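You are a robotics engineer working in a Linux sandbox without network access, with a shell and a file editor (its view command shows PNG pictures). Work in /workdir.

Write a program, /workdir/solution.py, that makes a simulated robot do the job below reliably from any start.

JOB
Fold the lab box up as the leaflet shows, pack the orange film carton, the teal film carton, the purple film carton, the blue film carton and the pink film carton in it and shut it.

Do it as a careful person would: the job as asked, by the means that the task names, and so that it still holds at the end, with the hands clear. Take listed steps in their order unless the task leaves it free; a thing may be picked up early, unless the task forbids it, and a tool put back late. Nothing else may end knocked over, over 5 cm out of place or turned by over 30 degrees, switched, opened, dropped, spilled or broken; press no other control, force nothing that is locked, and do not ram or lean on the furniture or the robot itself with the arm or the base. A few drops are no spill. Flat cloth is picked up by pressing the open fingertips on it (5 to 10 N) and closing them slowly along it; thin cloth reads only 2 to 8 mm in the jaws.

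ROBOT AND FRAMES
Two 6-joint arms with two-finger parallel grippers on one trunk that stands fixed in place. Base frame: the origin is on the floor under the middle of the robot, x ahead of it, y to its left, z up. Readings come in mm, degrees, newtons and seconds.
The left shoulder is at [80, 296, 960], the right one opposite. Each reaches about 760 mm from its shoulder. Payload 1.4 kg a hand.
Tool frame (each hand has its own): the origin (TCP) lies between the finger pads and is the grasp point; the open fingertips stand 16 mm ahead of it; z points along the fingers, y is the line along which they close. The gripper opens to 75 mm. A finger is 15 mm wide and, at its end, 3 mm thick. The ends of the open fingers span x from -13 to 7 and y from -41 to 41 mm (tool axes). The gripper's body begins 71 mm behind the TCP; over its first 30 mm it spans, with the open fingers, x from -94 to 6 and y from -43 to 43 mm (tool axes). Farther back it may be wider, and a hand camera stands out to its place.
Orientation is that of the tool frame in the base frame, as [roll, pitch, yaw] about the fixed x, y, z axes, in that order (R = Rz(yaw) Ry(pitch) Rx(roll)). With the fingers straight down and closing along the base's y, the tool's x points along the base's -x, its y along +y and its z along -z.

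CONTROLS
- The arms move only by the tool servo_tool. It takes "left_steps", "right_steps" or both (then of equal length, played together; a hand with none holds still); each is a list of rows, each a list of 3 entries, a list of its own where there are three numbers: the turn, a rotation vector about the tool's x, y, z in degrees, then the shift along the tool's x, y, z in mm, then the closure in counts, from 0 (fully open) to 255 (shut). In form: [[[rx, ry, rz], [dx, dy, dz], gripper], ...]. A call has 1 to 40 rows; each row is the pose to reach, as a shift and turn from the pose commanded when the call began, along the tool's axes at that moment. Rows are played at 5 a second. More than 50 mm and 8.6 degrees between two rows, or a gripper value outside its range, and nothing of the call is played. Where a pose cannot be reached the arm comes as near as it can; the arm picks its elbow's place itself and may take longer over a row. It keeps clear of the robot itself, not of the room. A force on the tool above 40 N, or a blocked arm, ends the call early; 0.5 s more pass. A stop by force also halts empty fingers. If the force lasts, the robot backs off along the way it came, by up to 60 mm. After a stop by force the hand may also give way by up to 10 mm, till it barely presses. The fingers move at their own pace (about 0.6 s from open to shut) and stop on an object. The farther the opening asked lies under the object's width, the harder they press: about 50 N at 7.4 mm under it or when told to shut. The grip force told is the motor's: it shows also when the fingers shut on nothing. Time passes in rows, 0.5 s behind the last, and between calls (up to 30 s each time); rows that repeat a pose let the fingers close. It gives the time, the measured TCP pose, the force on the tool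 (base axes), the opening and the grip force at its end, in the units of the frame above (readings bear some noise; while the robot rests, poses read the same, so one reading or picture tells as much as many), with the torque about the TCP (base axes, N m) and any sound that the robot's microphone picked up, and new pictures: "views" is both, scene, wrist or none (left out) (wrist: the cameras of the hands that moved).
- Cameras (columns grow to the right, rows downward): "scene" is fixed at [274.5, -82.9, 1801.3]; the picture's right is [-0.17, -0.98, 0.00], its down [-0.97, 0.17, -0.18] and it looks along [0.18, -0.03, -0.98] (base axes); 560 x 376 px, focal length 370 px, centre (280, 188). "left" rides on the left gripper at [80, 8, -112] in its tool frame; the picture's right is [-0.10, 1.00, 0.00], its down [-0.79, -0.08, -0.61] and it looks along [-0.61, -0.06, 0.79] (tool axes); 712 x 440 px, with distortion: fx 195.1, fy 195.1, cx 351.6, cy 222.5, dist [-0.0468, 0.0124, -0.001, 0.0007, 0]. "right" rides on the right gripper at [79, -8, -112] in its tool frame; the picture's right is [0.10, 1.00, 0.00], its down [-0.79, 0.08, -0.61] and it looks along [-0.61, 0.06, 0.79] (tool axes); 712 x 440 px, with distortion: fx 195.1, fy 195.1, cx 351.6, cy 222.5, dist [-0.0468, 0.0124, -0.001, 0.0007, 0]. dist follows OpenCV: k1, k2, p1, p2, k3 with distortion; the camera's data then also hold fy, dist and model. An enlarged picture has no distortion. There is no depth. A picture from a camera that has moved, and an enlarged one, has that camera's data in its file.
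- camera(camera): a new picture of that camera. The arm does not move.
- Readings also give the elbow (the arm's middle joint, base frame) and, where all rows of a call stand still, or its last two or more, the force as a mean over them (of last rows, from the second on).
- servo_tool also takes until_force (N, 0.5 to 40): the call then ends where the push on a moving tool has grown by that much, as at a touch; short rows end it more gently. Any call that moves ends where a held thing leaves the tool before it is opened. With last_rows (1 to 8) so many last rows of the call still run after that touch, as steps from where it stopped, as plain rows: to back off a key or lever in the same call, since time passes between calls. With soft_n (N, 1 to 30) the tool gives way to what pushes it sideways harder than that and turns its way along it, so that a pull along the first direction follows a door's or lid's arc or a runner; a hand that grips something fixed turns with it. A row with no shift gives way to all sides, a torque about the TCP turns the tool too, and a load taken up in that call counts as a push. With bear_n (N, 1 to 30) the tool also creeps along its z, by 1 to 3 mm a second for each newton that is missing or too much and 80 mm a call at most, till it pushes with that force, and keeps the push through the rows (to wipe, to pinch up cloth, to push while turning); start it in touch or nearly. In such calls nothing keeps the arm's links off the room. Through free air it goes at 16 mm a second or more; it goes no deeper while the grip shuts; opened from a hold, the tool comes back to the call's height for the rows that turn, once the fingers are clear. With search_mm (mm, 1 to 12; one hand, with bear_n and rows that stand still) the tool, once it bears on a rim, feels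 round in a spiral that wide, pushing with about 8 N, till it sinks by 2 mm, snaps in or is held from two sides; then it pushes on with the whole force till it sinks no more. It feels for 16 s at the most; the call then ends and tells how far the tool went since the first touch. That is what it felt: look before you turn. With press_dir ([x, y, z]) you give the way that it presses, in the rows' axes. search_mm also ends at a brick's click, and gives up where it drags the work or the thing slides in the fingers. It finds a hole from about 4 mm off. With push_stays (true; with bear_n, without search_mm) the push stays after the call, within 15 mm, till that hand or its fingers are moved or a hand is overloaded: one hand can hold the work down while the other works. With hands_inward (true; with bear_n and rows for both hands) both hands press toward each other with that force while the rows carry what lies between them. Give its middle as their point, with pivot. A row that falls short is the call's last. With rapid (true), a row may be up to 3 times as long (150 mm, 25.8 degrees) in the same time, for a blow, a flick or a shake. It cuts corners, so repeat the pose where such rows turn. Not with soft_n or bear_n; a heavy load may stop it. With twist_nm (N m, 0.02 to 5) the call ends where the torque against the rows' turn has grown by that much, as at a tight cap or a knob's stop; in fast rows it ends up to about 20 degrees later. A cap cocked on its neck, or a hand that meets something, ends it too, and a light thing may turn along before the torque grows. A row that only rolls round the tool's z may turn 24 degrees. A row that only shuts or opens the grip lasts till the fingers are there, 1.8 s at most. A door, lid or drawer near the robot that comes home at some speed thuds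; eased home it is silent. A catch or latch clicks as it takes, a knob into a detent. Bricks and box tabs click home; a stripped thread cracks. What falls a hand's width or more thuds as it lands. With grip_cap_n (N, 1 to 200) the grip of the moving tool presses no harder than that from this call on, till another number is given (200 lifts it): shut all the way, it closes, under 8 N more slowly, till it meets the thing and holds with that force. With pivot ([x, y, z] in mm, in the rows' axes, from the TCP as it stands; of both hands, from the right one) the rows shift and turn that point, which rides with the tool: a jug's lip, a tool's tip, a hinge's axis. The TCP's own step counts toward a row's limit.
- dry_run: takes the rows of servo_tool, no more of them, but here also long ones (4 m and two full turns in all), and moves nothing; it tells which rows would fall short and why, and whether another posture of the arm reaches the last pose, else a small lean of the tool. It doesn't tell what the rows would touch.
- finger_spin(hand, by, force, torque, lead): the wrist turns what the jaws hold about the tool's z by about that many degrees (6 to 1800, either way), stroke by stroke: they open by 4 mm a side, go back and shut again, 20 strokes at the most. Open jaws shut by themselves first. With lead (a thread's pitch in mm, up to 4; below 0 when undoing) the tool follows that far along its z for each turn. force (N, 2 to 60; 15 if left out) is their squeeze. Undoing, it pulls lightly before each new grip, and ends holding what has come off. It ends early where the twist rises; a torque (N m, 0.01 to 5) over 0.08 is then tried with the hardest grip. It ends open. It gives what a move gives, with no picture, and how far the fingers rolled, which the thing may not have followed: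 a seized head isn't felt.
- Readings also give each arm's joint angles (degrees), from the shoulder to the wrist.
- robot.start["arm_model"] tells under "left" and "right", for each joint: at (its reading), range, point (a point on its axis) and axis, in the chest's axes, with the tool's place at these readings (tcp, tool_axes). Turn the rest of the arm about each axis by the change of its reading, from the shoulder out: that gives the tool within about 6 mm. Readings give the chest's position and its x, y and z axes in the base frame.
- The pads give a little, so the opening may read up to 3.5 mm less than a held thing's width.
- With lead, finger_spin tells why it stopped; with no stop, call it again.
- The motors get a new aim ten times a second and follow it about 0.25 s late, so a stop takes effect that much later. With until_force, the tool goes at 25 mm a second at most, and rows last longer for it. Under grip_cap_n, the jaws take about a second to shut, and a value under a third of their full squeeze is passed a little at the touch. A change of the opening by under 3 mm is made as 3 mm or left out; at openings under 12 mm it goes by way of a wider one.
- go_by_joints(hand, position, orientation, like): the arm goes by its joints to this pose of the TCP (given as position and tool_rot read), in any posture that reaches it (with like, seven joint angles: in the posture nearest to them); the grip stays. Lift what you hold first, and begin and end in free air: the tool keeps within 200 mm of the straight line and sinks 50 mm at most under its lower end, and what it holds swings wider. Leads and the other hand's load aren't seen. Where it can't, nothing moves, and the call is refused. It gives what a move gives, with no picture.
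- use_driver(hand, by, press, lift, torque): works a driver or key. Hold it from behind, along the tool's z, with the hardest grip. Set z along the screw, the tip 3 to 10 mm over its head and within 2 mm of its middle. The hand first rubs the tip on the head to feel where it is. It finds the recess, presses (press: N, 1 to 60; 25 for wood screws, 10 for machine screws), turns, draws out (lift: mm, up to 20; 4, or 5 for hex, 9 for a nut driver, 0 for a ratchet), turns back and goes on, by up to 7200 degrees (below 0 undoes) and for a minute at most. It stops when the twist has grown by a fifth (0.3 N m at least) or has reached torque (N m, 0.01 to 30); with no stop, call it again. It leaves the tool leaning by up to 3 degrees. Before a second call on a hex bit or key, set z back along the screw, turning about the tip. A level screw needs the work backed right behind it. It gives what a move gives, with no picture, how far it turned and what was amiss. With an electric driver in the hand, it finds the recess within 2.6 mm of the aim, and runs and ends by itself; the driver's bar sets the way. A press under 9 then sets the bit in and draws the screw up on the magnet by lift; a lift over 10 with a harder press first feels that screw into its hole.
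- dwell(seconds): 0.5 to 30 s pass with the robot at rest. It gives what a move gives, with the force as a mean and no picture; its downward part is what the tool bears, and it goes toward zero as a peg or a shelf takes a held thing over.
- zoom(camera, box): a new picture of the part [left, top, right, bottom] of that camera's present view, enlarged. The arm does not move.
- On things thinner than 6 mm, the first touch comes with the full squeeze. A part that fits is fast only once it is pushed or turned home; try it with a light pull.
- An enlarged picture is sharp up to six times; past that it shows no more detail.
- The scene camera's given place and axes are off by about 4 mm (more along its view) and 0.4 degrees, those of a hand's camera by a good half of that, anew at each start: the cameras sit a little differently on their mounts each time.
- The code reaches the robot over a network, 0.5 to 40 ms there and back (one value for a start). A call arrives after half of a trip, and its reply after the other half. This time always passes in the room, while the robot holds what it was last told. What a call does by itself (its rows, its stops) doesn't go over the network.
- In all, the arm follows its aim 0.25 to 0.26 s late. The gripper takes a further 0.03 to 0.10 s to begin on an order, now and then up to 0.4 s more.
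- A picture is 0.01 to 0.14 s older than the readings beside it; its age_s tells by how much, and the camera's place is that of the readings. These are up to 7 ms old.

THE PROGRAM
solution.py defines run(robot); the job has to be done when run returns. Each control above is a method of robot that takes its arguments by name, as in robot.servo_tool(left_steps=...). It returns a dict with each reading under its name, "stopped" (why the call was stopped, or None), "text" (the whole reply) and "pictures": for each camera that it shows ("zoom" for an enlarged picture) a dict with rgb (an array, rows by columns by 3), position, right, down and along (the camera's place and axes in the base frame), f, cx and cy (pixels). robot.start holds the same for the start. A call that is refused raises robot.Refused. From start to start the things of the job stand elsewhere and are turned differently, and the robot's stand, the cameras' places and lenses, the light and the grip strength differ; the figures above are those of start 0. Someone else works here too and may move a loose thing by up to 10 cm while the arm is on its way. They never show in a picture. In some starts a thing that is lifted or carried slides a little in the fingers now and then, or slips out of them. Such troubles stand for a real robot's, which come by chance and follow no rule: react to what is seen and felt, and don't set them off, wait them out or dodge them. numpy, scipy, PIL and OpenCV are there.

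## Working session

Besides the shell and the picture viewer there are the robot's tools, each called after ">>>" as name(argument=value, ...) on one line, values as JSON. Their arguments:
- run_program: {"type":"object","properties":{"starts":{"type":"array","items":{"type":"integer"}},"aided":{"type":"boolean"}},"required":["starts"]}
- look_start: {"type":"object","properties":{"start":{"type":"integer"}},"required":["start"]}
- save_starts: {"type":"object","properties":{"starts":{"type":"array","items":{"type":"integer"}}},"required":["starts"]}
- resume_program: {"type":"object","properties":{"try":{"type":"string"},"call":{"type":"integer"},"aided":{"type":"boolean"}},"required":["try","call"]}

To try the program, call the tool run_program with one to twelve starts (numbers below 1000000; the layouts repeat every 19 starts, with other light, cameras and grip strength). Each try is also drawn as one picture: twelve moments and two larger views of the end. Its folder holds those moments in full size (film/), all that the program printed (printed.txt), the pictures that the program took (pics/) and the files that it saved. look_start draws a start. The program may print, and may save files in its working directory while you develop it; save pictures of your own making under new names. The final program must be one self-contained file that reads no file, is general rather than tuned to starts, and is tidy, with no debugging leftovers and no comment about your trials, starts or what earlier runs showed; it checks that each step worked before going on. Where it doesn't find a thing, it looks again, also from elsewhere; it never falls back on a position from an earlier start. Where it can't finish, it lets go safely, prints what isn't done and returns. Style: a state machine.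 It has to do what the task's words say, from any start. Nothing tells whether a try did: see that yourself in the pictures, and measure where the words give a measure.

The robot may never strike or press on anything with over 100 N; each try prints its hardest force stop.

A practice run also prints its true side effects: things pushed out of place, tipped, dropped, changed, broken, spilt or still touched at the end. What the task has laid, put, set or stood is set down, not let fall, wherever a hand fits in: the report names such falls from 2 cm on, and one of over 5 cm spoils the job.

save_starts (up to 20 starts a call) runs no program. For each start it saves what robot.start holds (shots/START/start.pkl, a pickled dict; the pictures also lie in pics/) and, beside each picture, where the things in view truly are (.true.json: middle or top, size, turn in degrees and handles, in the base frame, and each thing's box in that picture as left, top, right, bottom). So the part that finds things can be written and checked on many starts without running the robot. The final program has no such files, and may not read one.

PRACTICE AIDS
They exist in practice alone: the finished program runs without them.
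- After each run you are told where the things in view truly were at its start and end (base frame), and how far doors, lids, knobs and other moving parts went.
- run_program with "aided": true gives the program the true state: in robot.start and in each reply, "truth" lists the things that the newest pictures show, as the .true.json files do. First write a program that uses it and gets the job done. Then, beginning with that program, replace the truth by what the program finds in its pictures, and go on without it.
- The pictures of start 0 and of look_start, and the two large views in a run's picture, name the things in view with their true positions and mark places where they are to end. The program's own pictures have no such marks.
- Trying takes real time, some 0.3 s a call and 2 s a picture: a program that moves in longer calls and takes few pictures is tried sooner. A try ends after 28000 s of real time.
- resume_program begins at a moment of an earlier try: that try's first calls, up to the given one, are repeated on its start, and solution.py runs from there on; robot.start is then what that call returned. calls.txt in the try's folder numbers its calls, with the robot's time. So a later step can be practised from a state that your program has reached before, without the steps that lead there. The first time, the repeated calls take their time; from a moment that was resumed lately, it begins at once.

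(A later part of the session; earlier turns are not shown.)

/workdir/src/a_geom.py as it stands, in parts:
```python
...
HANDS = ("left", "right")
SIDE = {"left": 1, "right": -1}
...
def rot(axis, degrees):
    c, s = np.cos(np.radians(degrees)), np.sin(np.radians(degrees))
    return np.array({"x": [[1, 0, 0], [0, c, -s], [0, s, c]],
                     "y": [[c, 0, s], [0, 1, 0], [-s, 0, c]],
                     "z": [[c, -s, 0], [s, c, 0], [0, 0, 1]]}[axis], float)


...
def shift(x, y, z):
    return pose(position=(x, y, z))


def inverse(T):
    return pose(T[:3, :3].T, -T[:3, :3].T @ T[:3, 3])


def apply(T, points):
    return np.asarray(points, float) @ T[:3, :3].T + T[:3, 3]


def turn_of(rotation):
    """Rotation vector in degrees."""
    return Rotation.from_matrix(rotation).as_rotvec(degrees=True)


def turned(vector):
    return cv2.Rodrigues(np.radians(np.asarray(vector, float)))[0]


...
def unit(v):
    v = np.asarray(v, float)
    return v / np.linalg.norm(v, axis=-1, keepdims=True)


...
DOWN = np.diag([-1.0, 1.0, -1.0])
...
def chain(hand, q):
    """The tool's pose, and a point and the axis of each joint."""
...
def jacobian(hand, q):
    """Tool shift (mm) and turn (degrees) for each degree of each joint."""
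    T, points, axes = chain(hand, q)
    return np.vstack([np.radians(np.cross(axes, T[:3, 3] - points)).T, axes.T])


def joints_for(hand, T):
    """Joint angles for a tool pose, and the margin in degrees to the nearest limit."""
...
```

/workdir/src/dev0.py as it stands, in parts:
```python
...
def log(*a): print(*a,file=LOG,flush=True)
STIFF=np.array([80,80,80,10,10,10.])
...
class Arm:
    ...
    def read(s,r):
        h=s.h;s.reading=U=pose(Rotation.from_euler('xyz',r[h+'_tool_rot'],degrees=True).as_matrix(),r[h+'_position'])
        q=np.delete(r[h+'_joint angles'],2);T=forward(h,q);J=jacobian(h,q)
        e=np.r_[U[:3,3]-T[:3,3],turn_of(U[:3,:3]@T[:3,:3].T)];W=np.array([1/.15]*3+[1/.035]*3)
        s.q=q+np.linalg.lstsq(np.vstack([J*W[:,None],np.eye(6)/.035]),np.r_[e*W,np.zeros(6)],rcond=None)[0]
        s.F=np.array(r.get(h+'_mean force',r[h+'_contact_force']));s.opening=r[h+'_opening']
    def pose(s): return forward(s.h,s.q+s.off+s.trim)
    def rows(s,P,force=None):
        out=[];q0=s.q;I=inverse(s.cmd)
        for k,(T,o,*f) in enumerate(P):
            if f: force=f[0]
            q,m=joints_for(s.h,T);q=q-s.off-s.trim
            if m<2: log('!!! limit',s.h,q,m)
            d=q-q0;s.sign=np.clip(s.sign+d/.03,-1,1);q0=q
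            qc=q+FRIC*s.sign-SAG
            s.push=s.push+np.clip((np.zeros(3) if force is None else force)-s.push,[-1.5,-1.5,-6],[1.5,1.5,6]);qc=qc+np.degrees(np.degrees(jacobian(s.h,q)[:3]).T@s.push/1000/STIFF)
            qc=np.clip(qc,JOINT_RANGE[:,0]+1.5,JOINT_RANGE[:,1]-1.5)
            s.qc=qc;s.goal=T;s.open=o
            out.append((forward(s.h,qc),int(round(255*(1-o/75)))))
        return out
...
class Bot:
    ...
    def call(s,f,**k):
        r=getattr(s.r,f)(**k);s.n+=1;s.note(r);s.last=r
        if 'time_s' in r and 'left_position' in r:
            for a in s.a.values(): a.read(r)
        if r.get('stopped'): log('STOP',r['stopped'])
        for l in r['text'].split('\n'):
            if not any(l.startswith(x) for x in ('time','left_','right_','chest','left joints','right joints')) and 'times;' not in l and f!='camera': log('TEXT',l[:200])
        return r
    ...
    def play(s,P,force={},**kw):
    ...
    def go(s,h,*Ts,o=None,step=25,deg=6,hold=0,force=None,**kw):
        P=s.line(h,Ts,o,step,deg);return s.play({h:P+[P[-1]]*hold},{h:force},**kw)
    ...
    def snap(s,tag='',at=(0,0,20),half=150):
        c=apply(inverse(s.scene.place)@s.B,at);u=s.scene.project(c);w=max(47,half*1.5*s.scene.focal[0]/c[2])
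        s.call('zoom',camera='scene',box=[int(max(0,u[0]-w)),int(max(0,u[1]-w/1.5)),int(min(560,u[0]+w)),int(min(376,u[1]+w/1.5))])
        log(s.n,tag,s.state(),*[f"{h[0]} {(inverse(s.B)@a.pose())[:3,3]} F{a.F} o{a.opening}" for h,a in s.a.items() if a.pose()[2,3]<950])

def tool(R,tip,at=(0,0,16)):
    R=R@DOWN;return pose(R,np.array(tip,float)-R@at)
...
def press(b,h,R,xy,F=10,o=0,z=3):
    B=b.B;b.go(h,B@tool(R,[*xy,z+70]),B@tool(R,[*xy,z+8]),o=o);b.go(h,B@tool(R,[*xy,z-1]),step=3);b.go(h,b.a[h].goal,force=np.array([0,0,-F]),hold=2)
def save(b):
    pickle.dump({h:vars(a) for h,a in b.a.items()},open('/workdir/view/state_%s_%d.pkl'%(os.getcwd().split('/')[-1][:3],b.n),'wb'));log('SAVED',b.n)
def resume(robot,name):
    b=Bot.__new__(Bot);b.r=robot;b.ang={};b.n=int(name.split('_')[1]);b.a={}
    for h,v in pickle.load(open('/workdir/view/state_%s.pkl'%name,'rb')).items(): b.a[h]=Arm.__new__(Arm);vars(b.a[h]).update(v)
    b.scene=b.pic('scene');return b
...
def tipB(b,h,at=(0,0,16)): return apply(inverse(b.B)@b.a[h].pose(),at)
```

View /workdir/view/a.png

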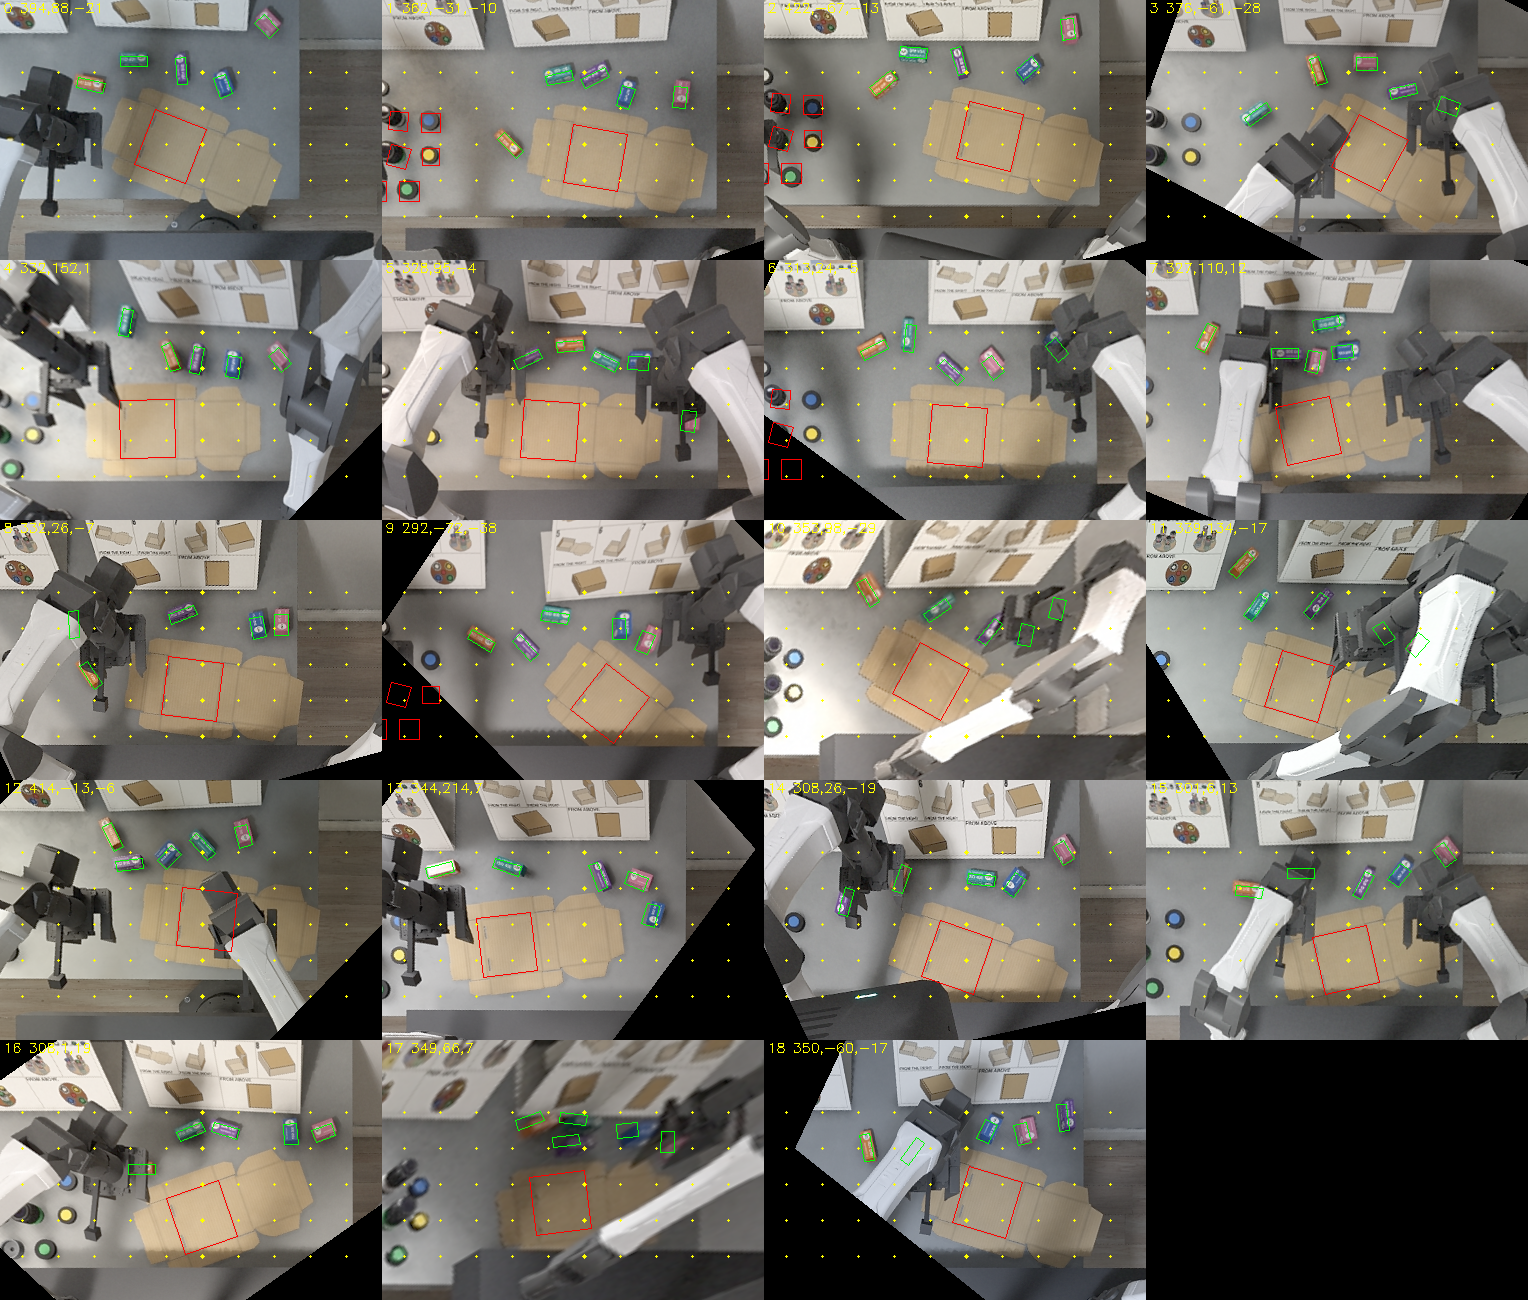

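```bash
cd /workdir && cat > src/e10.py <<'EOF'
def run(robot):
    b=resume(robot,'012_20');rng=np.random.default_rng(1);D=[]
    def rand(h,near=None):
        while 1:
            a=rng.uniform(0,6.3);R=turned(rng.uniform(0,60)*np.array([np.cos(a),np.sin(a),0]))@rot('z',rng.uniform(-180,180))@DOWN
            p=rng.uniform([200,-150,755],[480,150,900]) if near is None else near+rng.uniform(-1,1,3)*[140,40,60]
            T=pose(R,p)
            if joints_for(h,T)[1]>5 and p[2]>750 and p[0]>190: return T
    for o in (0,75):
        for h in HANDS: b.go(h,pose(DOWN,[350,330*SIDE[h],930]),o=o,hold=4)
        t0=time.time()
        while time.time()-t0<200:
            h,g=HANDS if rng.random()<.5 else HANDS[::-1]
            A=rand(g);E=rand(h,A[:3,3]);d=np.array([rng.uniform(-60,60),260*SIDE[h],rng.uniform(0,80)])
            if rng.random()<.15:
                A=b.a[g].cmd;E=rand(h);d=np.array([200,0,rng.uniform(0,100)]);E[0,3]=140;E[1,3]=SIDE[h]*rng.uniform(-50,300)
            P=[shift(*(d*s))@E for s in np.linspace(1,0,39)]
            if min(joints_for(h,T)[1] for T in P[::4]+[E])<4: continue
            row=lambda h,T:[turn_of((inverse(b.a[h].cmd)@T)[:3,:3]).tolist(),(inverse(b.a[h].cmd)@T)[:3,3].tolist(),255-o*255//75]
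            try: r=robot.dry_run(**{h+'_steps':[row(h,T) for T in P],g+'_steps':[row(g,A)]*39})
            except robot.Refused as e: continue
            D.append((h,g,o,A,E,d,r['text']))
    pickle.dump(D,open('/workdir/view/dry.pkl','wb'))
EOF
./mk e10
```

```text
(no output)
```

>>> resume_program(try="012_start8", call=20, aided=true)

```text
start 8: the program ran to its end; ended at 63 s after 1879 calls; force stops 0; side effects: none; picture: runs/018_start8/film.png
truly, at the start (base frame, mm): lab box middle [332.0, 26.0, 741.0], turned 173.0 degrees; orange film carton middle [370.0, 309.0, 754.0], turned 34.0 degrees; lab box inside top [331.0, 25.0, 743.0], turned 173.0 degrees; teal film carton middle [511.0, 356.0, 754.0], turned -177.0 degrees; purple film carton middle [538.0, 54.0, 754.0], turned -69.0 degrees; blue film carton middle [502.0, -155.0, 758.0], turned -170.0 degrees; pink film carton middle [510.0, -221.0, 758.0], turned 180.0 degrees; lab box wall top middle [348.0, 154.0, 741.0], turned to -0.0 degrees (shut 90.0, open 0.0); lab box front wall middle [345.0, 126.0, 741.0], turned to -0.0 degrees (shut 90.0, open 0.0); lab box right front ear middle [240.0, 142.0, 741.0], turned to -0.0 degrees (shut 90.0, open 0.0); lab box inner wall middle [352.0, 180.0, 741.0], turned to 0.0 degrees (shut 90.0, open 0.0); lab box right side middle [227.0, 40.0, 741.0], turned to -0.0 degrees (shut 90.0, open 0.0); lab box left front ear middle [449.0, 115.0, 741.0], turned to -0.0 degrees (shut 90.0, open 0.0); lab box lid flap middle [295.0, -258.0, 741.0], turned to 0.0 degrees (shut 90.0, open 0.0); lab box left side middle [436.0, 13.0, 741.0], turned to -0.0 degrees (shut 90.0, open 0.0); lab box back wall middle [319.0, -73.0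, 741.0], turned to -0.0 degrees (shut 90.0, open 0.0)
truly, at the end (base frame, mm): lab box middle [332.0, 26.0, 741.0], turned 173.0 degrees; orange film carton middle [370.0, 309.0, 754.0], turned 34.0 degrees; lab box inside top [331.0, 25.0, 743.0], turned 173.0 degrees; teal film carton middle [511.0, 356.0, 754.0], turned -177.0 degrees; purple film carton middle [538.0, 54.0, 754.0], turned -69.0 degrees; blue film carton middle [502.0, -155.0, 758.0], turned -170.0 degrees; pink film carton middle [510.0, -221.0, 758.0], turned 180.0 degrees; lab box lid flap middle [295.0, -258.0, 741.0], turned to 0.0 degrees (shut 90.0, open 0.0); lab box inner wall middle [352.0, 180.0, 741.0], turned to 0.0 degrees (shut 90.0, open 0.0); lab box left lid wing middle [401.0, -183.0, 741.0], turned to 0.0 degrees (shut 90.0, open 0.0); lab box lid middle [306.0, -168.0, 741.0], turned to 0.0 degrees (shut 90.0, open 0.0); lab box wall top middle [348.0, 154.0, 741.0], turned to -0.0 degrees (shut 90.0, open 0.0); yellow-dotted cap middle [315.0, 525.0, 746.0], turned 90.0 degrees; blue-dotted cap middle [410.0, 525.0, 746.0], turned 90.0 degrees; lab box front wall middle [345.0, 126.0, 741.0], turned to -0.0 degrees (shut 90.0, open 0.0); lab box right lid wing middle [212.0, -159.0, 741.0], turned to 0.0 degrees (shut 90.0, open 0.0)
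truly, parts that move: lab box wall top turns from 90 (shut) to 0 (open) degrees: -0 at the start, -0 to -0 on the way, -0 at the end; lab box front wall turns from 90 (shut) to 0 (open) degrees: -0 at the start, -0 to -0 on the way, -0 at the end; lab box right front ear turns from 90 (shut) to 0 (open) degrees: -0 at the start, -0 to -0 on the way, -0 at the end; lab box inner wall turns from 90 (shut) to 0 (open) degrees: 0 at the start, 0 to 0 on the way, 0 at the end; lab box right side turns from 90 (shut) to 0 (open) degrees: -0 at the start, -0 to -0 on the way, -0 at the end; lab box left front ear turns from 90 (shut) to 0 (open) degrees: -0 at the start, -0 to -0 on the way, -0 at the end; lab box lid flap turns from 90 (shut) to 0 (open) degrees: 0 at the start, 0 to 0 on the way, 0 at the end; lab box left side turns from 90 (shut) to 0 (open) degrees: -0 at the start, -0 to -0 on the way, -0 at the end
```

```bash
cd /workdir && python3 -c "
import pickle
D=pickle.load(open('view/dry.pkl','rb'));print(len(D))
for d in D[:8]: print(d[-1][:420])"
```

```text
1874
left hand would fall short: row 1, 2, 3, 4, 5, 6, 7, 8, 9, 10, 11, 12, 13, 14, 15, 16, 17, 18, 19, 20, 21, 22, 23, 24, 25, 26, 27, 28, 29, 30, 31, 32, 33, 34, 35, 36, 37, 38, 39 (row 1: the arm would meet the robot's body; short by 26.0 mm and 13.0 degrees; no clear posture reaches the last pose from here)
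every row is in reach
right hand would fall short: row 1, 2, 3, 4, 5, 6, 7, 8, 9, 10, 11, 12, 13, 14, 15, 16, 17, 18, 19, 20, 21, 22, 23, 24, 25, 26, 27, 28, 29, 30, 31, 32, 33, 34, 35, 36, 37, 38, 39 (row 1: the arm would meet the robot's body; short by 9.0 mm and 0.0 degrees; another posture of the arm reaches the last pose)
left hand would fall short: row 24, 25, 26, 27, 28, 29, 30, 31, 32, 33, 34, 35, 36, 37, 38, 39 (row 24: the arm would meet the other arm; short by 4.0 mm and 0.0 degrees; another posture of the arm reaches the last pose)
left hand would fall short: row 33, 34, 35, 36, 37, 38, 39 (row 33: the arm would meet the robot's body; short by 8.0 mm and 0.0 degrees; no clear posture reaches the last pose from here)
right hand would fall short: row 24, 25, 26, 27, 28, 29, 30, 31, 32, 33, 34, 35, 36, 37, 38, 39 (row 24: the arm would meet the other arm; short by 5.0 mm and 0.0 degrees; another posture of the arm reaches the last pose)
left hand would fall short: row 34, 35, 36, 37, 38, 39 (row 34: the arm would meet the other arm; short by 4.0 mm and 0.0 degrees; another posture of the arm reaches the last pose)
left hand would fall short: row 28, 29, 30, 31, 32, 33, 34, 35, 36, 37, 38, 39 (row 28: the arm would meet the other arm; short by 8.0 mm and 0.0 degrees; another posture of the arm reaches the last pose)
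```

```bash
cd /workdir && cat > tools/colfit.py <<'EOF'
import pickle,re
from scipy.optimize import least_squares
exec(open('src/a_geom.py').read())
np.set_printoptions(precision=1,suppress=True,linewidth=200)
D=pickle.load(open('view/dry.pkl','rb'));AR=[];BO=[]
for h,g,o,A,E,d,t in D:
    m=re.findall(r'(\w+) hand would fall short.*?\(row (\d+): the arm would meet the (other|robot).*?short by ([\d.]+) mm and ([\d.]+)',t)
    if len(m)!=1 or m[0][0]!=h or int(m[0][1])<2 or t.count('would fall')>1: continue
    s=1-(int(m[0][1])-1)/38+min(float(m[0][3])/np.linalg.norm(d),1/38)-1.5/np.linalg.norm(d);T=shift(*(d*s))@E
    (AR if m[0][2]=='other' else BO).append((h,T,g,A,o))
print(len(AR),len(BO))
def frames(h,T,o):
    q=joints_for(h,T)[0];_,P,X=chain(h,q);s=SIDE[h];M=np.diag([1,s,1,1.])
    F=[T@M]+[T@shift(0,k*o/2,0)@np.diag([1,k,1,1.]) for k in(1,-1)]
    z=T[:3,2];x=X[4]*-s;F.append(pose(np.c_[x,np.cross(z,x),z],P[4]))
    z=unit(P[4]-P[3]);F.append(pose(np.c_[x,np.cross(z,x),z],P[4]))
    z=unit(P[3]-P[2]);y=X[3];F.append(pose(np.c_[np.cross(y,z),y,z],P[3]))
    return np.array(F)
S=[(0,88,8,-122,20),(0,-44,0,-105,35),(0,-44,0,-135,35),(0,-85,0,-105,20),(0,40,4,-125,5)]+[(0,x,y,-82,18) for x in(-84,-44,-4) for y in(-33,33)]+[(0,-4,0,-82,18)]
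S+=[(1,0,0,10,12),(1,-3,2,-15,15),(1,-25,2,-10,12),(1,-2,5,-40,17),(1,-45,5,-38,17),(1,-2,12,-62,17),(1,-44,12,-62,17),(1,-86,12,-62,17)]
S+=[(3,0,0,0,35),(4,30,0,0,35),(4,-30,0,0,35),(4,-60,0,0,35),(4,-40,0,-40,35),(4,0,20,-74,35),(4,0,-20,-74,35),(5,0,0,-60,35),(5,0,0,-120,35)]
S=np.array(S,float);I=S[:,0].astype(int);dup=np.flatnonzero(I==1);J=np.r_[I,I[dup]+1];K=np.r_[np.arange(len(I)),dup]
FA=np.array([frames(h,T,o) for h,T,g,A,o in AR])[:,J];FB=np.array([frames(g,A,o) for h,T,g,A,o in AR])[:,J]
def dist(x):
    x=x.reshape(-1,4)[K];a=np.einsum('nkij,kj->nki',FA[...,:3,:3],x[:,:3])+FA[...,:3,3];b=np.einsum('nkij,kj->nki',FB[...,:3,:3],x[:,:3])+FB[...,:3,3]
    d=np.linalg.norm(a[:,:,None]-b[:,None],axis=-1)-x[:,3][:,None]-x[:,3];k=d.reshape(len(d),-1).argmin(1);i,j=np.divmod(k,len(x));n=np.arange(len(d))
    u=unit(a[n,i]-b[n,j]);Jc=np.zeros((len(d),len(I),4))
    np.add.at(Jc,(n,K[i]),np.c_[np.einsum('ni,nij->nj',u,FA[n,i,:3,:3]),-np.ones(len(n))]);np.add.at(Jc,(n,K[j]),np.c_[-np.einsum('ni,nij->nj',u,FB[n,j,:3,:3]),-np.ones(len(n))])
    return d[n,i,j],Jc.reshape(len(d),-1),K[i],K[j]
x0=S[:,1:].ravel();O=np.array([a[-1] for a in AR])
r=dist(x0)[0];print([np.percentile(r[O==o],[5,25,50,75,95]) for o in (0,75)])
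o=least_squares(lambda x:np.r_[dist(x)[0],(x-x0)*.15],x0,lambda x:np.vstack([dist(x)[1],.15*np.eye(len(x))]),loss='soft_l1',f_scale=2,max_nfev=100)
r,_,i,j=dist(o.x);print([np.percentile(r[O==o],[1,5,25,50,75,95,99]) for o in (0,75)])
print(np.c_[I,o.x.reshape(-1,4),np.bincount(np.r_[i,j],minlength=len(I))])
pickle.dump((np.c_[I,o.x.reshape(-1,4)],BO),open('view/col.pkl','wb'))
x=o.x.reshape(-1,4)[K];FA=np.array([frames(h,T,o) for h,T,g,A,o in BO])[:,J];a=np.einsum('nkij,kj->nki',FA[...,:3,:3],x[:,:3])+FA[...,:3,3]
def bd(p): return (np.linalg.norm(np.maximum(np.stack([a[...,0]-p[0],a[...,2]-p[1]],-1),0),axis=-1)-x[:,3]).min(1)
o=least_squares(bd,[150,800],loss='cauchy',f_scale=3);print(o.x,np.percentile(o.fun,[1,5,25,50,75,95,99]))
for k in np.flatnonzero(abs(o.fun)>12)[:12]: m=(a[k,:,0]-x[:,3]).argmin();print(o.fun[k].round(),K[m],a[k,m])
EOF
python3 tools/colfit.py
```

```text
940 258
[array([-26.6, -13.7,  -3.7,   2.1,   9.6]), array([-31.2, -21.2, -10.9,   0. ,   8.4])]
[array([-7.4, -5.4, -1.8,  0.1,  2.2,  5.7, 11.4]), array([-7.6, -5.3, -2. , -0.1,  1.6,  5.9, 12.5])]
[[   0.    87.6    7.3 -121.9   14.6  124. ]
 [   0.   -44.9    5.7 -100.7   -1.2    5. ]
 [   0.   -51.7  -10.  -146.1   18.4   31. ]
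 [   0.   -90.8    8.5 -105.7    4.9   28. ]
 [   0.    34.1   -1.1 -121.5    5.9   31. ]
 [   0.   -86.   -39.4  -88.1    7.2   62. ]
 [   0.   -89.3   32.7  -76.     5.3   26. ]
 [   0.   -42.8  -38.3  -56.9    7.    38. ]
 [   0.   -44.6   32.5  -90.     5.4   12. ]
 [   0.    -0.7  -39.   -76.3    6.7   41. ]
 [   0.    -3.3   52.7  -75.9    6.3   17. ]
 [   0.    -6.1   -6.2  -80.1    2.3   10. ]
 [   1.     3.4    5.6   12.7    3.5   10. ]
 [   1.     1.3    9.7  -15.5    5.7   33. ]
 [   1.   -31.5    4.1  -10.8    2.2   13. ]
 [   1.    -1.5    8.7  -39.9    2.8   10. ]
 [   1.   -57.6   10.5  -28.6    3.3   28. ]
 [   1.    12.8   28.   -59.1   -1.3   20. ]
 [   1.   -29.5   25.5  -58.6    3.8   24. ]
 [   1.   -91.9   20.1  -59.5    8.1  153. ]
 [   3.    -6.5   -0.9    7.3   29.6   50. ]
 [   4.     7.6   -0.6   -0.5   29.1   25. ]
 [   4.   -24.2   -0.2  -14.9   27.8   23. ]
 [   4.   -71.9   -0.1    4.8   29.8  549. ]
 [   4.   -69.5    1.   -20.2   30.   304. ]
 [   4.    -0.2    0.9  -79.3   47.9   65. ]
 [   4.    -6.2   -0.5  -62.4   46.8  130. ]
 [   5.    -3.8   -2.8  -73.    29.7    9. ]
 [   5.   -33.9    1.5 -177.7   48.6    9. ]]
[161.  860.3] [-7.1 -5.7 -2.3  0.   2.9 32.2 65. ]
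14.0 0 [117.5 327.2 888.7]
44.0 28 [  80.6 -285.3 1211. ]
58.0 28 [  86.6 -317.8 1224.3]
28.0 28 [ 145.  -259.1 1199.6]
47.0 28 [ 140.8  282.3 1211.3]
110.0 28 [ -59.   304.8 1175. ]
72.0 28 [  63.3 -298.2 1206.7]
13.0 0 [143.9 308.8 998.4]
27.0 26 [  23.1   74.7 1069.6]
13.0 28 [  73.  -291.  1192.3]
23.0 28 [  66.4 -285.9 1199.2]
29.0 0 [137.8 286.1 960.6]
```

```bash
cd /workdir && cat > src/e9.py <<'EOF'
def run(robot):
    b=resume(robot,'012_20');B=b.B
    press(b,'right',rot('x',45)@rot('z',90),(10,-45),F=18,o=75);b.snap();B=b.B;save(b)
    h='left';Y=40
    b.go(h,B@tool(np.eye(3),[141,140,70]))
    def ang(): b.call('zoom',camera='scene',box=[230,130,340,210]);return b.ang['far side']
    for name,R,at,o,N in (('outer',rot('z',-90),(0,-3,16),0,8),('outer tilt',rot('y',10)@rot('z',-90),(0,-3,16),0,10),('inner',rot('y',8)@rot('z',-90),(0,37.5,16),75,8),('edge',rot('y',3),(7,0,16),0,8)):
        log('TRY',name,N);B=b.B
        b.go(h,B@tool(R,[141,Y,50],at),B@tool(R,[141,Y,12],at),o=o)
        b.go(h,B@tool(R,[139,Y,-2],at),step=3,force=np.array([0,0,-3]),hold=1)
        z0=tipB(b,h,at)[2];log('z0',z0)
        b.go(h,B@tool(R,[126,Y,z0],at),step=2,force=B[:3,:3]@[-N,0,-3],hold=6);p=tipB(b,h,at);log(p,b.a[h].F)
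        c=p-[47.7,0,0]
        def arc(a0,a1):
            P=[]
            for a in np.radians(np.linspace(a0,a1,int(abs(a1-a0)/1.5)+1)[1:]):
                u=np.array([np.cos(a),0,np.sin(a)]);t=np.array([-u[2],0,u[0]]);P.append((B@tool(R,c+47.7*u,at),o,B[:3,:3]@(-N*u*max(0,1-a*a/1.5)+t*min(4,1+a*12))))
            b.play({h:P});log(a1,ang(),b.tb['tilt'],tipB(b,h,at)-p,b.a[h].F)
        A=[0,3,6,9,12,15,20,25,30,40,50,60]
        for a0,a1 in zip(A,A[1:]):
            arc(a0,a1)
            if a1>6 and b.ang['far side']<1.5 and tipB(b,h,at)[0]<p[0]-10: break
        b.go(h,b.a[h].goal,hold=3)
        b.go(h,B@tool(R,c+[60,0,45],at),step=5,hold=3);b.snap('released')
        if b.ang['far side']>3: break
    save(b)
    if b.ang['far side']<15: return
    b.go(h,B@tool(R,c+[60,0,6],at),B@tool(R,c+[45,0,6],at),B@tool(R,c+[36,0,20],at),step=5,force=B[:3,:3]@[-2,0,1])
    for a in (75,90,90,105,120,135):
        r=np.radians(a);q=c+([47.7*np.cos(r)+3,0,32] if a<90 else [38*np.cos(r)+2,0,38*np.sin(r)+2])
        b.go(h,B@tool(R,q,at),step=5,hold=1,force=B[:3,:3]@[-4*np.sin(r),0,4*np.cos(r)]);log('push',a,ang(),tipB(b,h,at),q,b.a[h].F)
        b.go(h,B@tool(R,c+[50,0,25],at),step=8);log('released',ang())
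        b.call('dwell',seconds=5);log('5s',ang())
        if a==105: save(b)
    b.call('dwell',seconds=30);b.snap('30s');save(b)
EOF
./mk e9
```

```text
(no output)
```

>>> resume_program(try="012_start8", call=20, aided=true)

```text
start 8: the program ran to its end; ended at 97 s after 62 calls; force stops 0; side effects: lab box is still touched; picture: runs/019_start8/film.png
truly, at the start (base frame, mm): lab box middle [332.0, 26.0, 741.0], turned 173.0 degrees; orange film carton middle [370.0, 309.0, 754.0], turned 34.0 degrees; lab box inside top [331.0, 25.0, 743.0], turned 173.0 degrees; teal film carton middle [511.0, 356.0, 754.0], turned -177.0 degrees; purple film carton middle [538.0, 54.0, 754.0], turned -69.0 degrees; blue film carton middle [502.0, -155.0, 758.0], turned -170.0 degrees; pink film carton middle [510.0, -221.0, 758.0], turned 180.0 degrees; lab box wall top middle [348.0, 154.0, 741.0], turned to -0.0 degrees (shut 90.0, open 0.0); lab box front wall middle [345.0, 126.0, 741.0], turned to -0.0 degrees (shut 90.0, open 0.0); lab box right front ear middle [240.0, 142.0, 741.0], turned to -0.0 degrees (shut 90.0, open 0.0); lab box inner wall middle [352.0, 180.0, 741.0], turned to 0.0 degrees (shut 90.0, open 0.0); lab box right side middle [227.0, 40.0, 741.0], turned to -0.0 degrees (shut 90.0, open 0.0); lab box left front ear middle [449.0, 115.0, 741.0], turned to -0.0 degrees (shut 90.0, open 0.0); lab box lid flap middle [295.0, -258.0, 741.0], turned to 0.0 degrees (shut 90.0, open 0.0); lab box left side middle [436.0, 13.0, 741.0], turned to -0.0 degrees (shut 90.0, open 0.0); lab box back wall middle [319.0, -73.0, 741.0], turned to -0.0 degrees (shut 90.0, open 0.0)
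truly, at the end (base frame, mm): lab box middle [293.0, 15.0, 741.0], turned -170.0 degrees; orange film carton middle [370.0, 309.0, 754.0], turned 34.0 degrees; lab box inside top [294.0, 13.0, 743.0], turned -170.0 degrees; teal film carton middle [511.0, 356.0, 754.0], turned -177.0 degrees; purple film carton middle [538.0, 54.0, 754.0], turned -69.0 degrees; blue film carton middle [502.0, -155.0, 758.0], turned -170.0 degrees; pink film carton middle [510.0, -221.0, 758.0], turned 180.0 degrees; lab box back wall middle [310.0, -85.0, 742.0], turned to 0.0 degrees (shut 90.0, open 0.0); lab box left side middle [398.0, 32.0, 742.0], turned to 0.5 degrees (shut 90.0, open 0.0); lab box left back ear middle [414.0, -67.0, 742.0], turned to 0.1 degrees (shut 90.0, open 0.0); lab box left front ear middle [380.0, 133.0, 742.0], turned to 0.0 degrees (shut 90.0, open 0.0); lab box front wall middle [277.0, 114.0, 742.0], turned to 0.1 degrees (shut 90.0, open 0.0); lab box right side middle [189.0, -3.0, 742.0], turned to 0.0 degrees (shut 90.0, open 0.0); lab box right back ear middle [206.0, -102.0, 742.0], turned to 0.0 degrees (shut 90.0, open 0.0); lab box lid middle [326.0, -179.0, 742.0], turned to -0.0 degrees (shut 90.0, open 0.0); lab box left lid wing middle [421.0, -166.0, 742.0], turned to 0.0 degrees (shut 90.0, open 0.0)
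truly, parts that move: lab box wall top turns from 90 (shut) to 0 (open) degrees: -0 at the start, -0 to -0 on the way, 0 at the end; lab box front wall turns from 90 (shut) to 0 (open) degrees: -0 at the start, -0 to 0.1 on the way, 0.1 at the end; lab box right front ear turns from 90 (shut) to 0 (open) degrees: -0 at the start, -0 to -0 on the way, -0 at the end; lab box inner wall turns from 90 (shut) to 0 (open) degrees: 0 at the start, 0 to 0 on the way, -0 at the end; lab box right side turns from 90 (shut) to 0 (open) degrees: -0 at the start, -0 to -0 on the way, 0 at the end; lab box left front ear turns from 90 (shut) to 0 (open) degrees: -0 at the start, -0 to -0 on the way, 0 at the end; lab box lid flap turns from 90 (shut) to 0 (open) degrees: 0 at the start, 0 to 0 on the way, 0 at the end; lab box left side turns from 90 (shut) to 0 (open) degrees: -0 at the start, -0 to 0.5 on the way, 0.5 at the end
```

```bash
cd /workdir && cat runs/019_start8/log.txt | sed 's/ r \[.*//'
```

```text
25  ([334.0, 29.0, 741.0], 173.0, 0, {}) l [-42.5 217.7 160.8] F[ 3.9 -0.6 -0.3] o75.0
SAVED 25
TRY outer 8
z0 0.3103138611682663
[123.3  38.9   1. ] [10.3 -2.6  2.9]
3 -0.0 0 [ 0.9 -1.7  2.3] [ 8.3 -2.2 -1.1]
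6 -0.0 0 [-0.8  0.4  4.6] [ 4.8  0.8 -7.8]
9 -0.0 0 [-28.8  13.6   5.4] [ 6.1 -3.4  0.1]
38 released ([320.0, 27.0, 741.0], 178.0, 0, {}) l [155.5  30.4  60. ] F[-5.   2.9 -0.4] o0.0
TRY outer tilt 10
!!! limit left [ 32.2  81.4  12.8  95.2  83.1 -62.2] -13.11259750814412
!!! limit left [ 32.2  78.6  22.8  88.   83.1 -62.2] -2.0059472116431856
z0 1.8994255856621614
[123.8  34.3   4.5] [6.  0.7 1.4]
3 0.0 0 [-14.3   8.4   6.8] [ 2.2  3.8 -4.1]
6 0.0 0 [-15.2   9.    7.5] [ 1.   4.7 -5. ]
9 0.0 0 [-15.4   9.    7.5] [ 6.2  0.3 -2.9]
!!! limit left [ 33.1  76.1  24.7  88.5  82.9 -61.3] -0.10285402397026466
!!! limit left [ 33.   78.5  18.7  92.1  82.9 -61.4] -6.060833945205434
!!! limit left [ 33.   78.5  18.7  92.1  82.9 -61.4] -6.060833945205434
!!! limit left [ 33.   78.5  18.7  92.1  82.9 -61.4] -6.060833945205434
!!! limit left [ 33.   78.5  18.7  92.1  82.9 -61.4] -6.060833945205434
50 released ([303.0, 20.0, 741.0], -175.0, 0, {}) l [182.4   8.2  65.1] F[-3.9  2.   1.1] o0.0
TRY inner 8
z0 1.5194038851133307
[154.5  44.1   1. ] [18.2  1.6  0.2]
3 0.0 0 [-4.3  8.8  1.4] [ 4.1  2.4 -6.2]
6 0.0 0 [-4.5  8.5  1.6] [ 5.   3.6 -7.1]
9 0.0 0 [-4.6  8.6  1.8] [ 7.8  1.6 -8.3]
12 0.0 0 [-5.5  9.2  1.9] [ 9.5  0.8 -9.4]
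15 0.0 0 [-7.  10.3  2.2] [12.3 -0.9 -9.3]
20 0.0 0 [-9.3 12.2  2.4] [14.3 -1.1 -7. ]
25 0.0 0 [-11.3  14.3   2.4] [16.  -1.4 -7.6]
70 released ([303.0, 20.0, 741.0], -175.0, 0, {}) l [142.3  49.   57. ] F[-2.1  2.6 -2.3] o74.8
TRY edge 8
z0 0.2141229100700599
[124.4  35.2   2.1] [ 9.4 -0.9  3.3]
3 0.5 0 [-34.    1.7  14.3] [-0.2 -1.1 -0.7]
6 0.5 0 [-35.6   6.3  16.3] [ 0.8 -1.5 -1.2]
9 0.5 0 [-37.1   6.5  16.8] [ 4.6 -2.1 -2.5]
82 released ([293.0, 15.0, 741.0], -170.0, 0, {}) l [156.8  29.2  56.3] F[-4.5  1.2 -0.8] o0.0
SAVED 82
```

```bash
cd /workdir && python3 - <<'EOF'
s=open('src/dev0.py').read()
s=s.replace("qc=qc+np.degrees(np.degrees(jacobian(s.h,q)[:3]).T@s.push/1000/STIFF)","_,pts,axs=chain(s.h,q);qc=qc+np.degrees(np.cross(axs,apply(_,getattr(s,'at',(0,0,16)))-pts)@s.push/1000/STIFF)")
open('src/dev0.py','w').write(s)
EOF
cat > src/e11.py <<'EOF'
def run(robot):
    b=resume(robot,'012_20');B=b.B
    h='left';a=b.a[h];Y=0
    def ang(): b.call('zoom',camera='scene',box=[220,120,350,230]);return b.ang['far side']
    R=rot('z',-90)
    def P(phi,o,X=57,z=3): return B@tool(rot('y',-phi)@R,[X,Y,z],(0,-o/2-1.5,16))
    for cap in (8,12):
        log('TRY',cap);B=b.B
        b.go(h,P(-3,75,z=60),P(-3,75,z=12),o=75);a.at=(0,-15,16)
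        b.go(h,P(-3,75,z=1),step=3);b.go(h,a.goal,force=np.array([0,0,-18]),hold=3)
        z=tipB(b,h,(0,-39,16));log('in',z,tipB(b,h,(0,39,16)));z=z[2]
        F=np.array([0,0,-18.])
        b.play({h:[(P(-3,72,z=z),0,F)]*6},grip_cap_n=cap);log('pinch',a.opening,b.last['left_grip_force'],ang());a.at=(0,-39,16)
        p0=-3
        for phi in (0,4,8,12,16,20,25,30,35):
            o=a.opening
            b.play({h:[(P(x,o,z=z),0,F) for x in np.linspace(p0,phi,4)[1:]]});p0=phi;T=inverse(B)@a.pose()
            log(phi,ang(),np.degrees(np.arcsin(T[2,1])).round(1),a.opening,tipB(b,h,(0,-a.opening/2-1.5,16)),b.tb['centre'],b.tb['tilt'],a.F,b.last['left_wrist_torque'])
            if a.opening<30: break
        o=a.opening
        b.play({h:[(P(phi,75,z=z),75,F)]*4});log('open',ang())
        b.go(h,P(0,75,z=z),force=F);log(ang());b.call('dwell',seconds=5);log(ang())
        if b.ang['far side']>5: break
        b.go(h,P(0,75,z=50));b.snap()
    save(b)
    for k in range(2):
        b.play({h:[(P(0,65,z=z),0,F)]*8});log('pinch',a.opening,b.last['left_grip_force'],ang());p0=0
        for phi in (5,10,15,20,25,30):
            o=a.opening
            b.play({h:[(P(x,o,z=z),0,F) for x in np.linspace(p0,phi,4)[1:]]});p0=phi;T=inverse(B)@a.pose()
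            log(phi,ang(),np.degrees(np.arcsin(T[2,1])).round(1),a.opening,tipB(b,h,(0,-a.opening/2-1.5,16)),b.tb['centre'],b.tb['tilt'],a.F,b.last['left_wrist_torque'])
        b.play({h:[(P(phi,x,z=z),x,F) for x in np.linspace(a.opening,75,6)]});log('open',ang())
        b.go(h,P(0,75,z=z),force=F);log(ang());b.call('dwell',seconds=5);log(ang())
    b.go(h,P(0,75,z=80));b.snap();b.call('dwell',seconds=30);b.snap();save(b)
EOF
./mk e11
```

```text
(no output)
```

>>> resume_program(try="012_start8", call=20, aided=true)

```text
start 8: the program crashed; ended at 36 s after 8 calls; force stops 0; side effects: lab box is still touched; lab box left side is still touched; picture: runs/020_start8/film.png
truly, at the start (base frame, mm): lab box middle [332.0, 26.0, 741.0], turned 173.0 degrees; orange film carton middle [370.0, 309.0, 754.0], turned 34.0 degrees; lab box inside top [331.0, 25.0, 743.0], turned 173.0 degrees; teal film carton middle [511.0, 356.0, 754.0], turned -177.0 degrees; purple film carton middle [538.0, 54.0, 754.0], turned -69.0 degrees; blue film carton middle [502.0, -155.0, 758.0], turned -170.0 degrees; pink film carton middle [510.0, -221.0, 758.0], turned 180.0 degrees; lab box wall top middle [348.0, 154.0, 741.0], turned to -0.0 degrees (shut 90.0, open 0.0); lab box front wall middle [345.0, 126.0, 741.0], turned to -0.0 degrees (shut 90.0, open 0.0); lab box right front ear middle [240.0, 142.0, 741.0], turned to -0.0 degrees (shut 90.0, open 0.0); lab box inner wall middle [352.0, 180.0, 741.0], turned to 0.0 degrees (shut 90.0, open 0.0); lab box right side middle [227.0, 40.0, 741.0], turned to -0.0 degrees (shut 90.0, open 0.0); lab box left front ear middle [449.0, 115.0, 741.0], turned to -0.0 degrees (shut 90.0, open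 0.0); lab box lid flap middle [295.0, -258.0, 741.0], turned to 0.0 degrees (shut 90.0, open 0.0); lab box left side middle [436.0, 13.0, 741.0], turned to -0.0 degrees (shut 90.0, open 0.0); lab box back wall middle [319.0, -73.0, 741.0], turned to -0.0 degrees (shut 90.0, open 0.0)
truly, at the end (base frame, mm): lab box middle [333.0, 26.0, 741.0], turned 173.0 degrees; orange film carton middle [370.0, 309.0, 754.0], turned 34.0 degrees; lab box inside top [333.0, 25.0, 743.0], turned 173.0 degrees; teal film carton middle [511.0, 356.0, 754.0], turned -177.0 degrees; purple film carton middle [538.0, 54.0, 754.0], turned -69.0 degrees; blue film carton middle [502.0, -155.0, 758.0], turned -170.0 degrees; pink film carton middle [510.0, -221.0, 758.0], turned 180.0 degrees; lab box left side middle [438.0, 13.0, 743.0], turned to 4.0 degrees (shut 90.0, open 0.0); lab box left front ear middle [451.0, 114.0, 743.0], turned to 0.0 degrees (shut 90.0, open 0.0); lab box left back ear middle [425.0, -87.0, 743.0], turned to 0.0 degrees (shut 90.0, open 0.0); lab box front wall middle [346.0, 126.0, 742.0], turned to 0.0 degrees (shut 90.0, open 0.0); lab box back wall middle [320.0, -74.0, 742.0], turned to 0.0 degrees (shut 90.0, open 0.0); lab box wall top middle [350.0, 153.0, 742.0], turned to -0.0 degrees (shut 90.0, open 0.0); lab box lid flap middle [296.0, -258.0, 741.0], turned to 0.0 degrees (shut 90.0, open 0.0); lab box inner wall middle [353.0, 180.0, 742.0], turned to -0.0 degrees (shut 90.0, open 0.0); lab box lid middle [308.0, -168.0, 742.0], turned to -0.0 degrees (shut 90.0, open 0.0)
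truly, parts that move: lab box wall top turns from 90 (shut) to 0 (open) degrees: -0 at the start, -0 to -0 on the way, -0 at the end; lab box front wall turns from 90 (shut) to 0 (open) degrees: -0 at the start, -0 to -0 on the way, 0 at the end; lab box right front ear turns from 90 (shut) to 0 (open) degrees: -0 at the start, -0 to -0 on the way, -0 at the end; lab box inner wall turns from 90 (shut) to 0 (open) degrees: 0 at the start, 0 to 0 on the way, -0 at the end; lab box right side turns from 90 (shut) to 0 (open) degrees: -0 at the start, -0 to -0 on the way, -0 at the end; lab box left front ear turns from 90 (shut) to 0 (open) degrees: -0 at the start, -0 to -0 on the way, 0 at the end; lab box lid flap turns from 90 (shut) to 0 (open) degrees: 0 at the start, 0 to 0 on the way, 0 at the end; lab box left side turns from 90 (shut) to 0 (open) degrees: -0 at the start, -0 to 4 on the way, 4 at the end
Traceback (most recent call last):
  File "solution.py", line 423, in run
    log(phi,ang(),np.degrees(np.arcsin(T[2,1])).round(1),a.opening,tipB(b,h,(0,-a.opening/2-1.5,16)),b.tb['centre'],b.tb['tilt'],a.F,b.last['left_wrist_torque'])
                                                                                                                                     ~~~~~~^^^^^^^^^^^^^^^^^^^^^
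KeyError: 'left_wrist_torque'
```

```bash
cd /workdir && cat runs/020_start8/log.txt | sed 's/ r \[.*//'
```

```text
TRY 8
in [57.3 -2.7  1.6] [135.2  -3.4  -1.5]
pinch 67.4 6.4 -0.0
```

```bash
cd /workdir && sed -i 's/s.n+=1;s.note(r);s.last=r/s.n+=1;s.note(r)/; s/            for a in s.a.values(): a.read(r)/            s.last=r\n            for a in s.a.values(): a.read(r)/' src/dev0.py && ./mk e11
```

```text
(no output)
```

>>> resume_program(try="012_start8", call=20, aided=true)

```text
start 8: the program ran to its end; ended at 71 s after 47 calls; force stops 1, the hardest at 40 N; side effects: lab box left side is still touched; picture: runs/021_start8/film.png
truly, at the start (base frame, mm): lab box middle [332.0, 26.0, 741.0], turned 173.0 degrees; orange film carton middle [370.0, 309.0, 754.0], turned 34.0 degrees; lab box inside top [331.0, 25.0, 743.0], turned 173.0 degrees; teal film carton middle [511.0, 356.0, 754.0], turned -177.0 degrees; purple film carton middle [538.0, 54.0, 754.0], turned -69.0 degrees; blue film carton middle [502.0, -155.0, 758.0], turned -170.0 degrees; pink film carton middle [510.0, -221.0, 758.0], turned 180.0 degrees; lab box wall top middle [348.0, 154.0, 741.0], turned to -0.0 degrees (shut 90.0, open 0.0); lab box front wall middle [345.0, 126.0, 741.0], turned to -0.0 degrees (shut 90.0, open 0.0); lab box right front ear middle [240.0, 142.0, 741.0], turned to -0.0 degrees (shut 90.0, open 0.0); lab box inner wall middle [352.0, 180.0, 741.0], turned to 0.0 degrees (shut 90.0, open 0.0); lab box right side middle [227.0, 40.0, 741.0], turned to -0.0 degrees (shut 90.0, open 0.0); lab box left front ear middle [449.0, 115.0, 741.0], turned to -0.0 degrees (shut 90.0, open 0.0); lab box lid flap middle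 [295.0, -258.0, 741.0], turned to 0.0 degrees (shut 90.0, open 0.0); lab box left side middle [436.0, 13.0, 741.0], turned to -0.0 degrees (shut 90.0, open 0.0); lab box back wall middle [319.0, -73.0, 741.0], turned to -0.0 degrees (shut 90.0, open 0.0)
truly, at the end (base frame, mm): lab box middle [340.0, 25.0, 741.0], turned 172.0 degrees; orange film carton middle [370.0, 309.0, 754.0], turned 34.0 degrees; lab box inside top [339.0, 23.0, 743.0], turned 172.0 degrees; teal film carton middle [511.0, 356.0, 754.0], turned -177.0 degrees; purple film carton middle [538.0, 54.0, 754.0], turned -69.0 degrees; blue film carton middle [502.0, -155.0, 758.0], turned -170.0 degrees; pink film carton middle [510.0, -221.0, 758.0], turned 180.0 degrees; lab box left side middle [444.0, 10.0, 741.0], turned to -0.0 degrees (shut 90.0, open 0.0); lab box left front ear middle [458.0, 112.0, 742.0], turned to 1.1 degrees (shut 90.0, open 0.0); lab box left back ear middle [430.0, -89.0, 742.0], turned to 1.3 degrees (shut 90.0, open 0.0); lab box front wall middle [353.0, 125.0, 742.0], turned to 0.0 degrees (shut 90.0, open 0.0); lab box back wall middle [326.0, -75.0, 742.0], turned to 0.0 degrees (shut 90.0, open 0.0); lab box wall top middle [357.0, 152.0, 742.0], turned to -0.0 degrees (shut 90.0, open 0.0); lab box lid flap middle [300.0, -260.0, 741.0], turned to 0.0 degrees (shut 90.0, open 0.0); lab box inner wall middle [361.0, 178.0, 742.0], turned to -0.0 degrees (shut 90.0, open 0.0); lab box lid middle [313.0, -170.0, 742.0], turned to -0.0 degrees (shut 90.0, open 0.0)
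truly, parts that move: lab box wall top turns from 90 (shut) to 0 (open) degrees: -0 at the start, -0 to -0 on the way, -0 at the end; lab box front wall turns from 90 (shut) to 0 (open) degrees: -0 at the start, -0 to -0 on the way, 0 at the end; lab box right front ear turns from 90 (shut) to 0 (open) degrees: -0 at the start, -0 to -0 on the way, -0 at the end; lab box inner wall turns from 90 (shut) to 0 (open) degrees: 0 at the start, 0 to 0 on the way, -0 at the end; lab box right side turns from 90 (shut) to 0 (open) degrees: -0 at the start, -0 to -0 on the way, 0 at the end; lab box left front ear turns from 90 (shut) to 0 (open) degrees: -0 at the start, -0 to 1.1 on the way, 1.1 at the end; lab box lid flap turns from 90 (shut) to 0 (open) degrees: 0 at the start, 0 to 0 on the way, 0 at the end; lab box left side turns from 90 (shut) to 0 (open) degrees: -0 at the start, -0 to 9.9 on the way, -0 at the end
```

```bash
cd /workdir && cat runs/021_start8/log.txt | sed 's/ r \[.*//'
```

```text
TRY 8
in [57.4 -2.5  1.5] [135.3  -3.2  -1.5]
pinch 66.2 10.1 0.3
0 4.6 0.9 66.0 [58.5 -3.3  2.7] [334.0, 26.0, 741.0] 0 [ 3.5 -2.2 16.5] [0.19, 0.74, -0.11]
4 9.9 4.5 65.8 [57.9 -3.4  2.5] [334.0, 26.0, 741.0] 0 [ 3.6 -3.4 16.8] [0.21, 0.78, -0.02]
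8 0.0 8.4 52.7 [58.5 -1.8  2.5] [335.0, 26.0, 741.0] 0 [ 1.4 -2.1 16.2] [0.18, 0.42, 0.01]
12 0.0 12.1 33.6 [59.7 -1.5  2.7] [336.0, 26.0, 741.0] 0 [-0.1 -2.  15.2] [-0.01, 0.33, -0.05]
16 0.0 16.4 14.0 [59.8 -1.7  2.8] [338.0, 26.0, 741.0] 0 [ 0.3 -1.8 15.1] [0.01, 0.16, -0.04]
open 0.1
0.1
0.1
44  ([337.0, 25.0, 742.0], 172.0, 0, {}) l [90.5 -0.5 40.1] F[ 1.4 -0.6 -2.8] o75.0
TRY 12
in [57.3 -2.4  1.6] [135.2  -2.6  -1.5]
pinch 66.2 8.8 0.2
0 4.8 1.0 66.2 [59.  -3.6  2.6] [339.0, 25.0, 741.0] 0 [ 3.  -3.5 17.4] [0.17, 0.71, -0.05]
4 0.1 5.5 59.1 [64.1 -3.9  2.7] [338.0, 25.0, 741.0] 0 [ 2.9 -1.5 15.6] [0.19, 0.45, -0.01]
8 0.1 8.8 40.2 [65.  -3.2  2.6] [339.0, 25.0, 741.0] 0 [ 0.5 -1.5 16.1] [0.11, 0.32, -0.02]
12 0.1 12.9 21.2 [64.8 -3.3  2.7] [341.0, 25.0, 741.0] 0 [ 1.1 -1.7 15. ] [0.1, 0.2, -0.04]
open 0.1
0.1
0.1
65  ([340.0, 25.0, 742.0], 172.0, 0, {}) l [92.1 -2.8 45.4] F[ 0.1  0.9 -1.9] o75.0
SAVED 65
STOP stopped in row 4 (left hand): the force on the tool passed its limit at 40 N (the readings are from after the stop); the commanded pose is now the measured one
TEXT stops so far: 1, the hardest at 40 N
TEXT stopped in row 4 (left hand): the force on the tool passed its limit at 40 N (the readings are from after the stop); the commanded pose is now the measured one
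67 SHORT ([340.0, 25.0, 741.0], 172.0, 0, {'far front ear': 1.1, 'far back ear': 1.3}) l [87.7  1.1 20.7] F[ 2.  -1.9  2.5] o63.0
```

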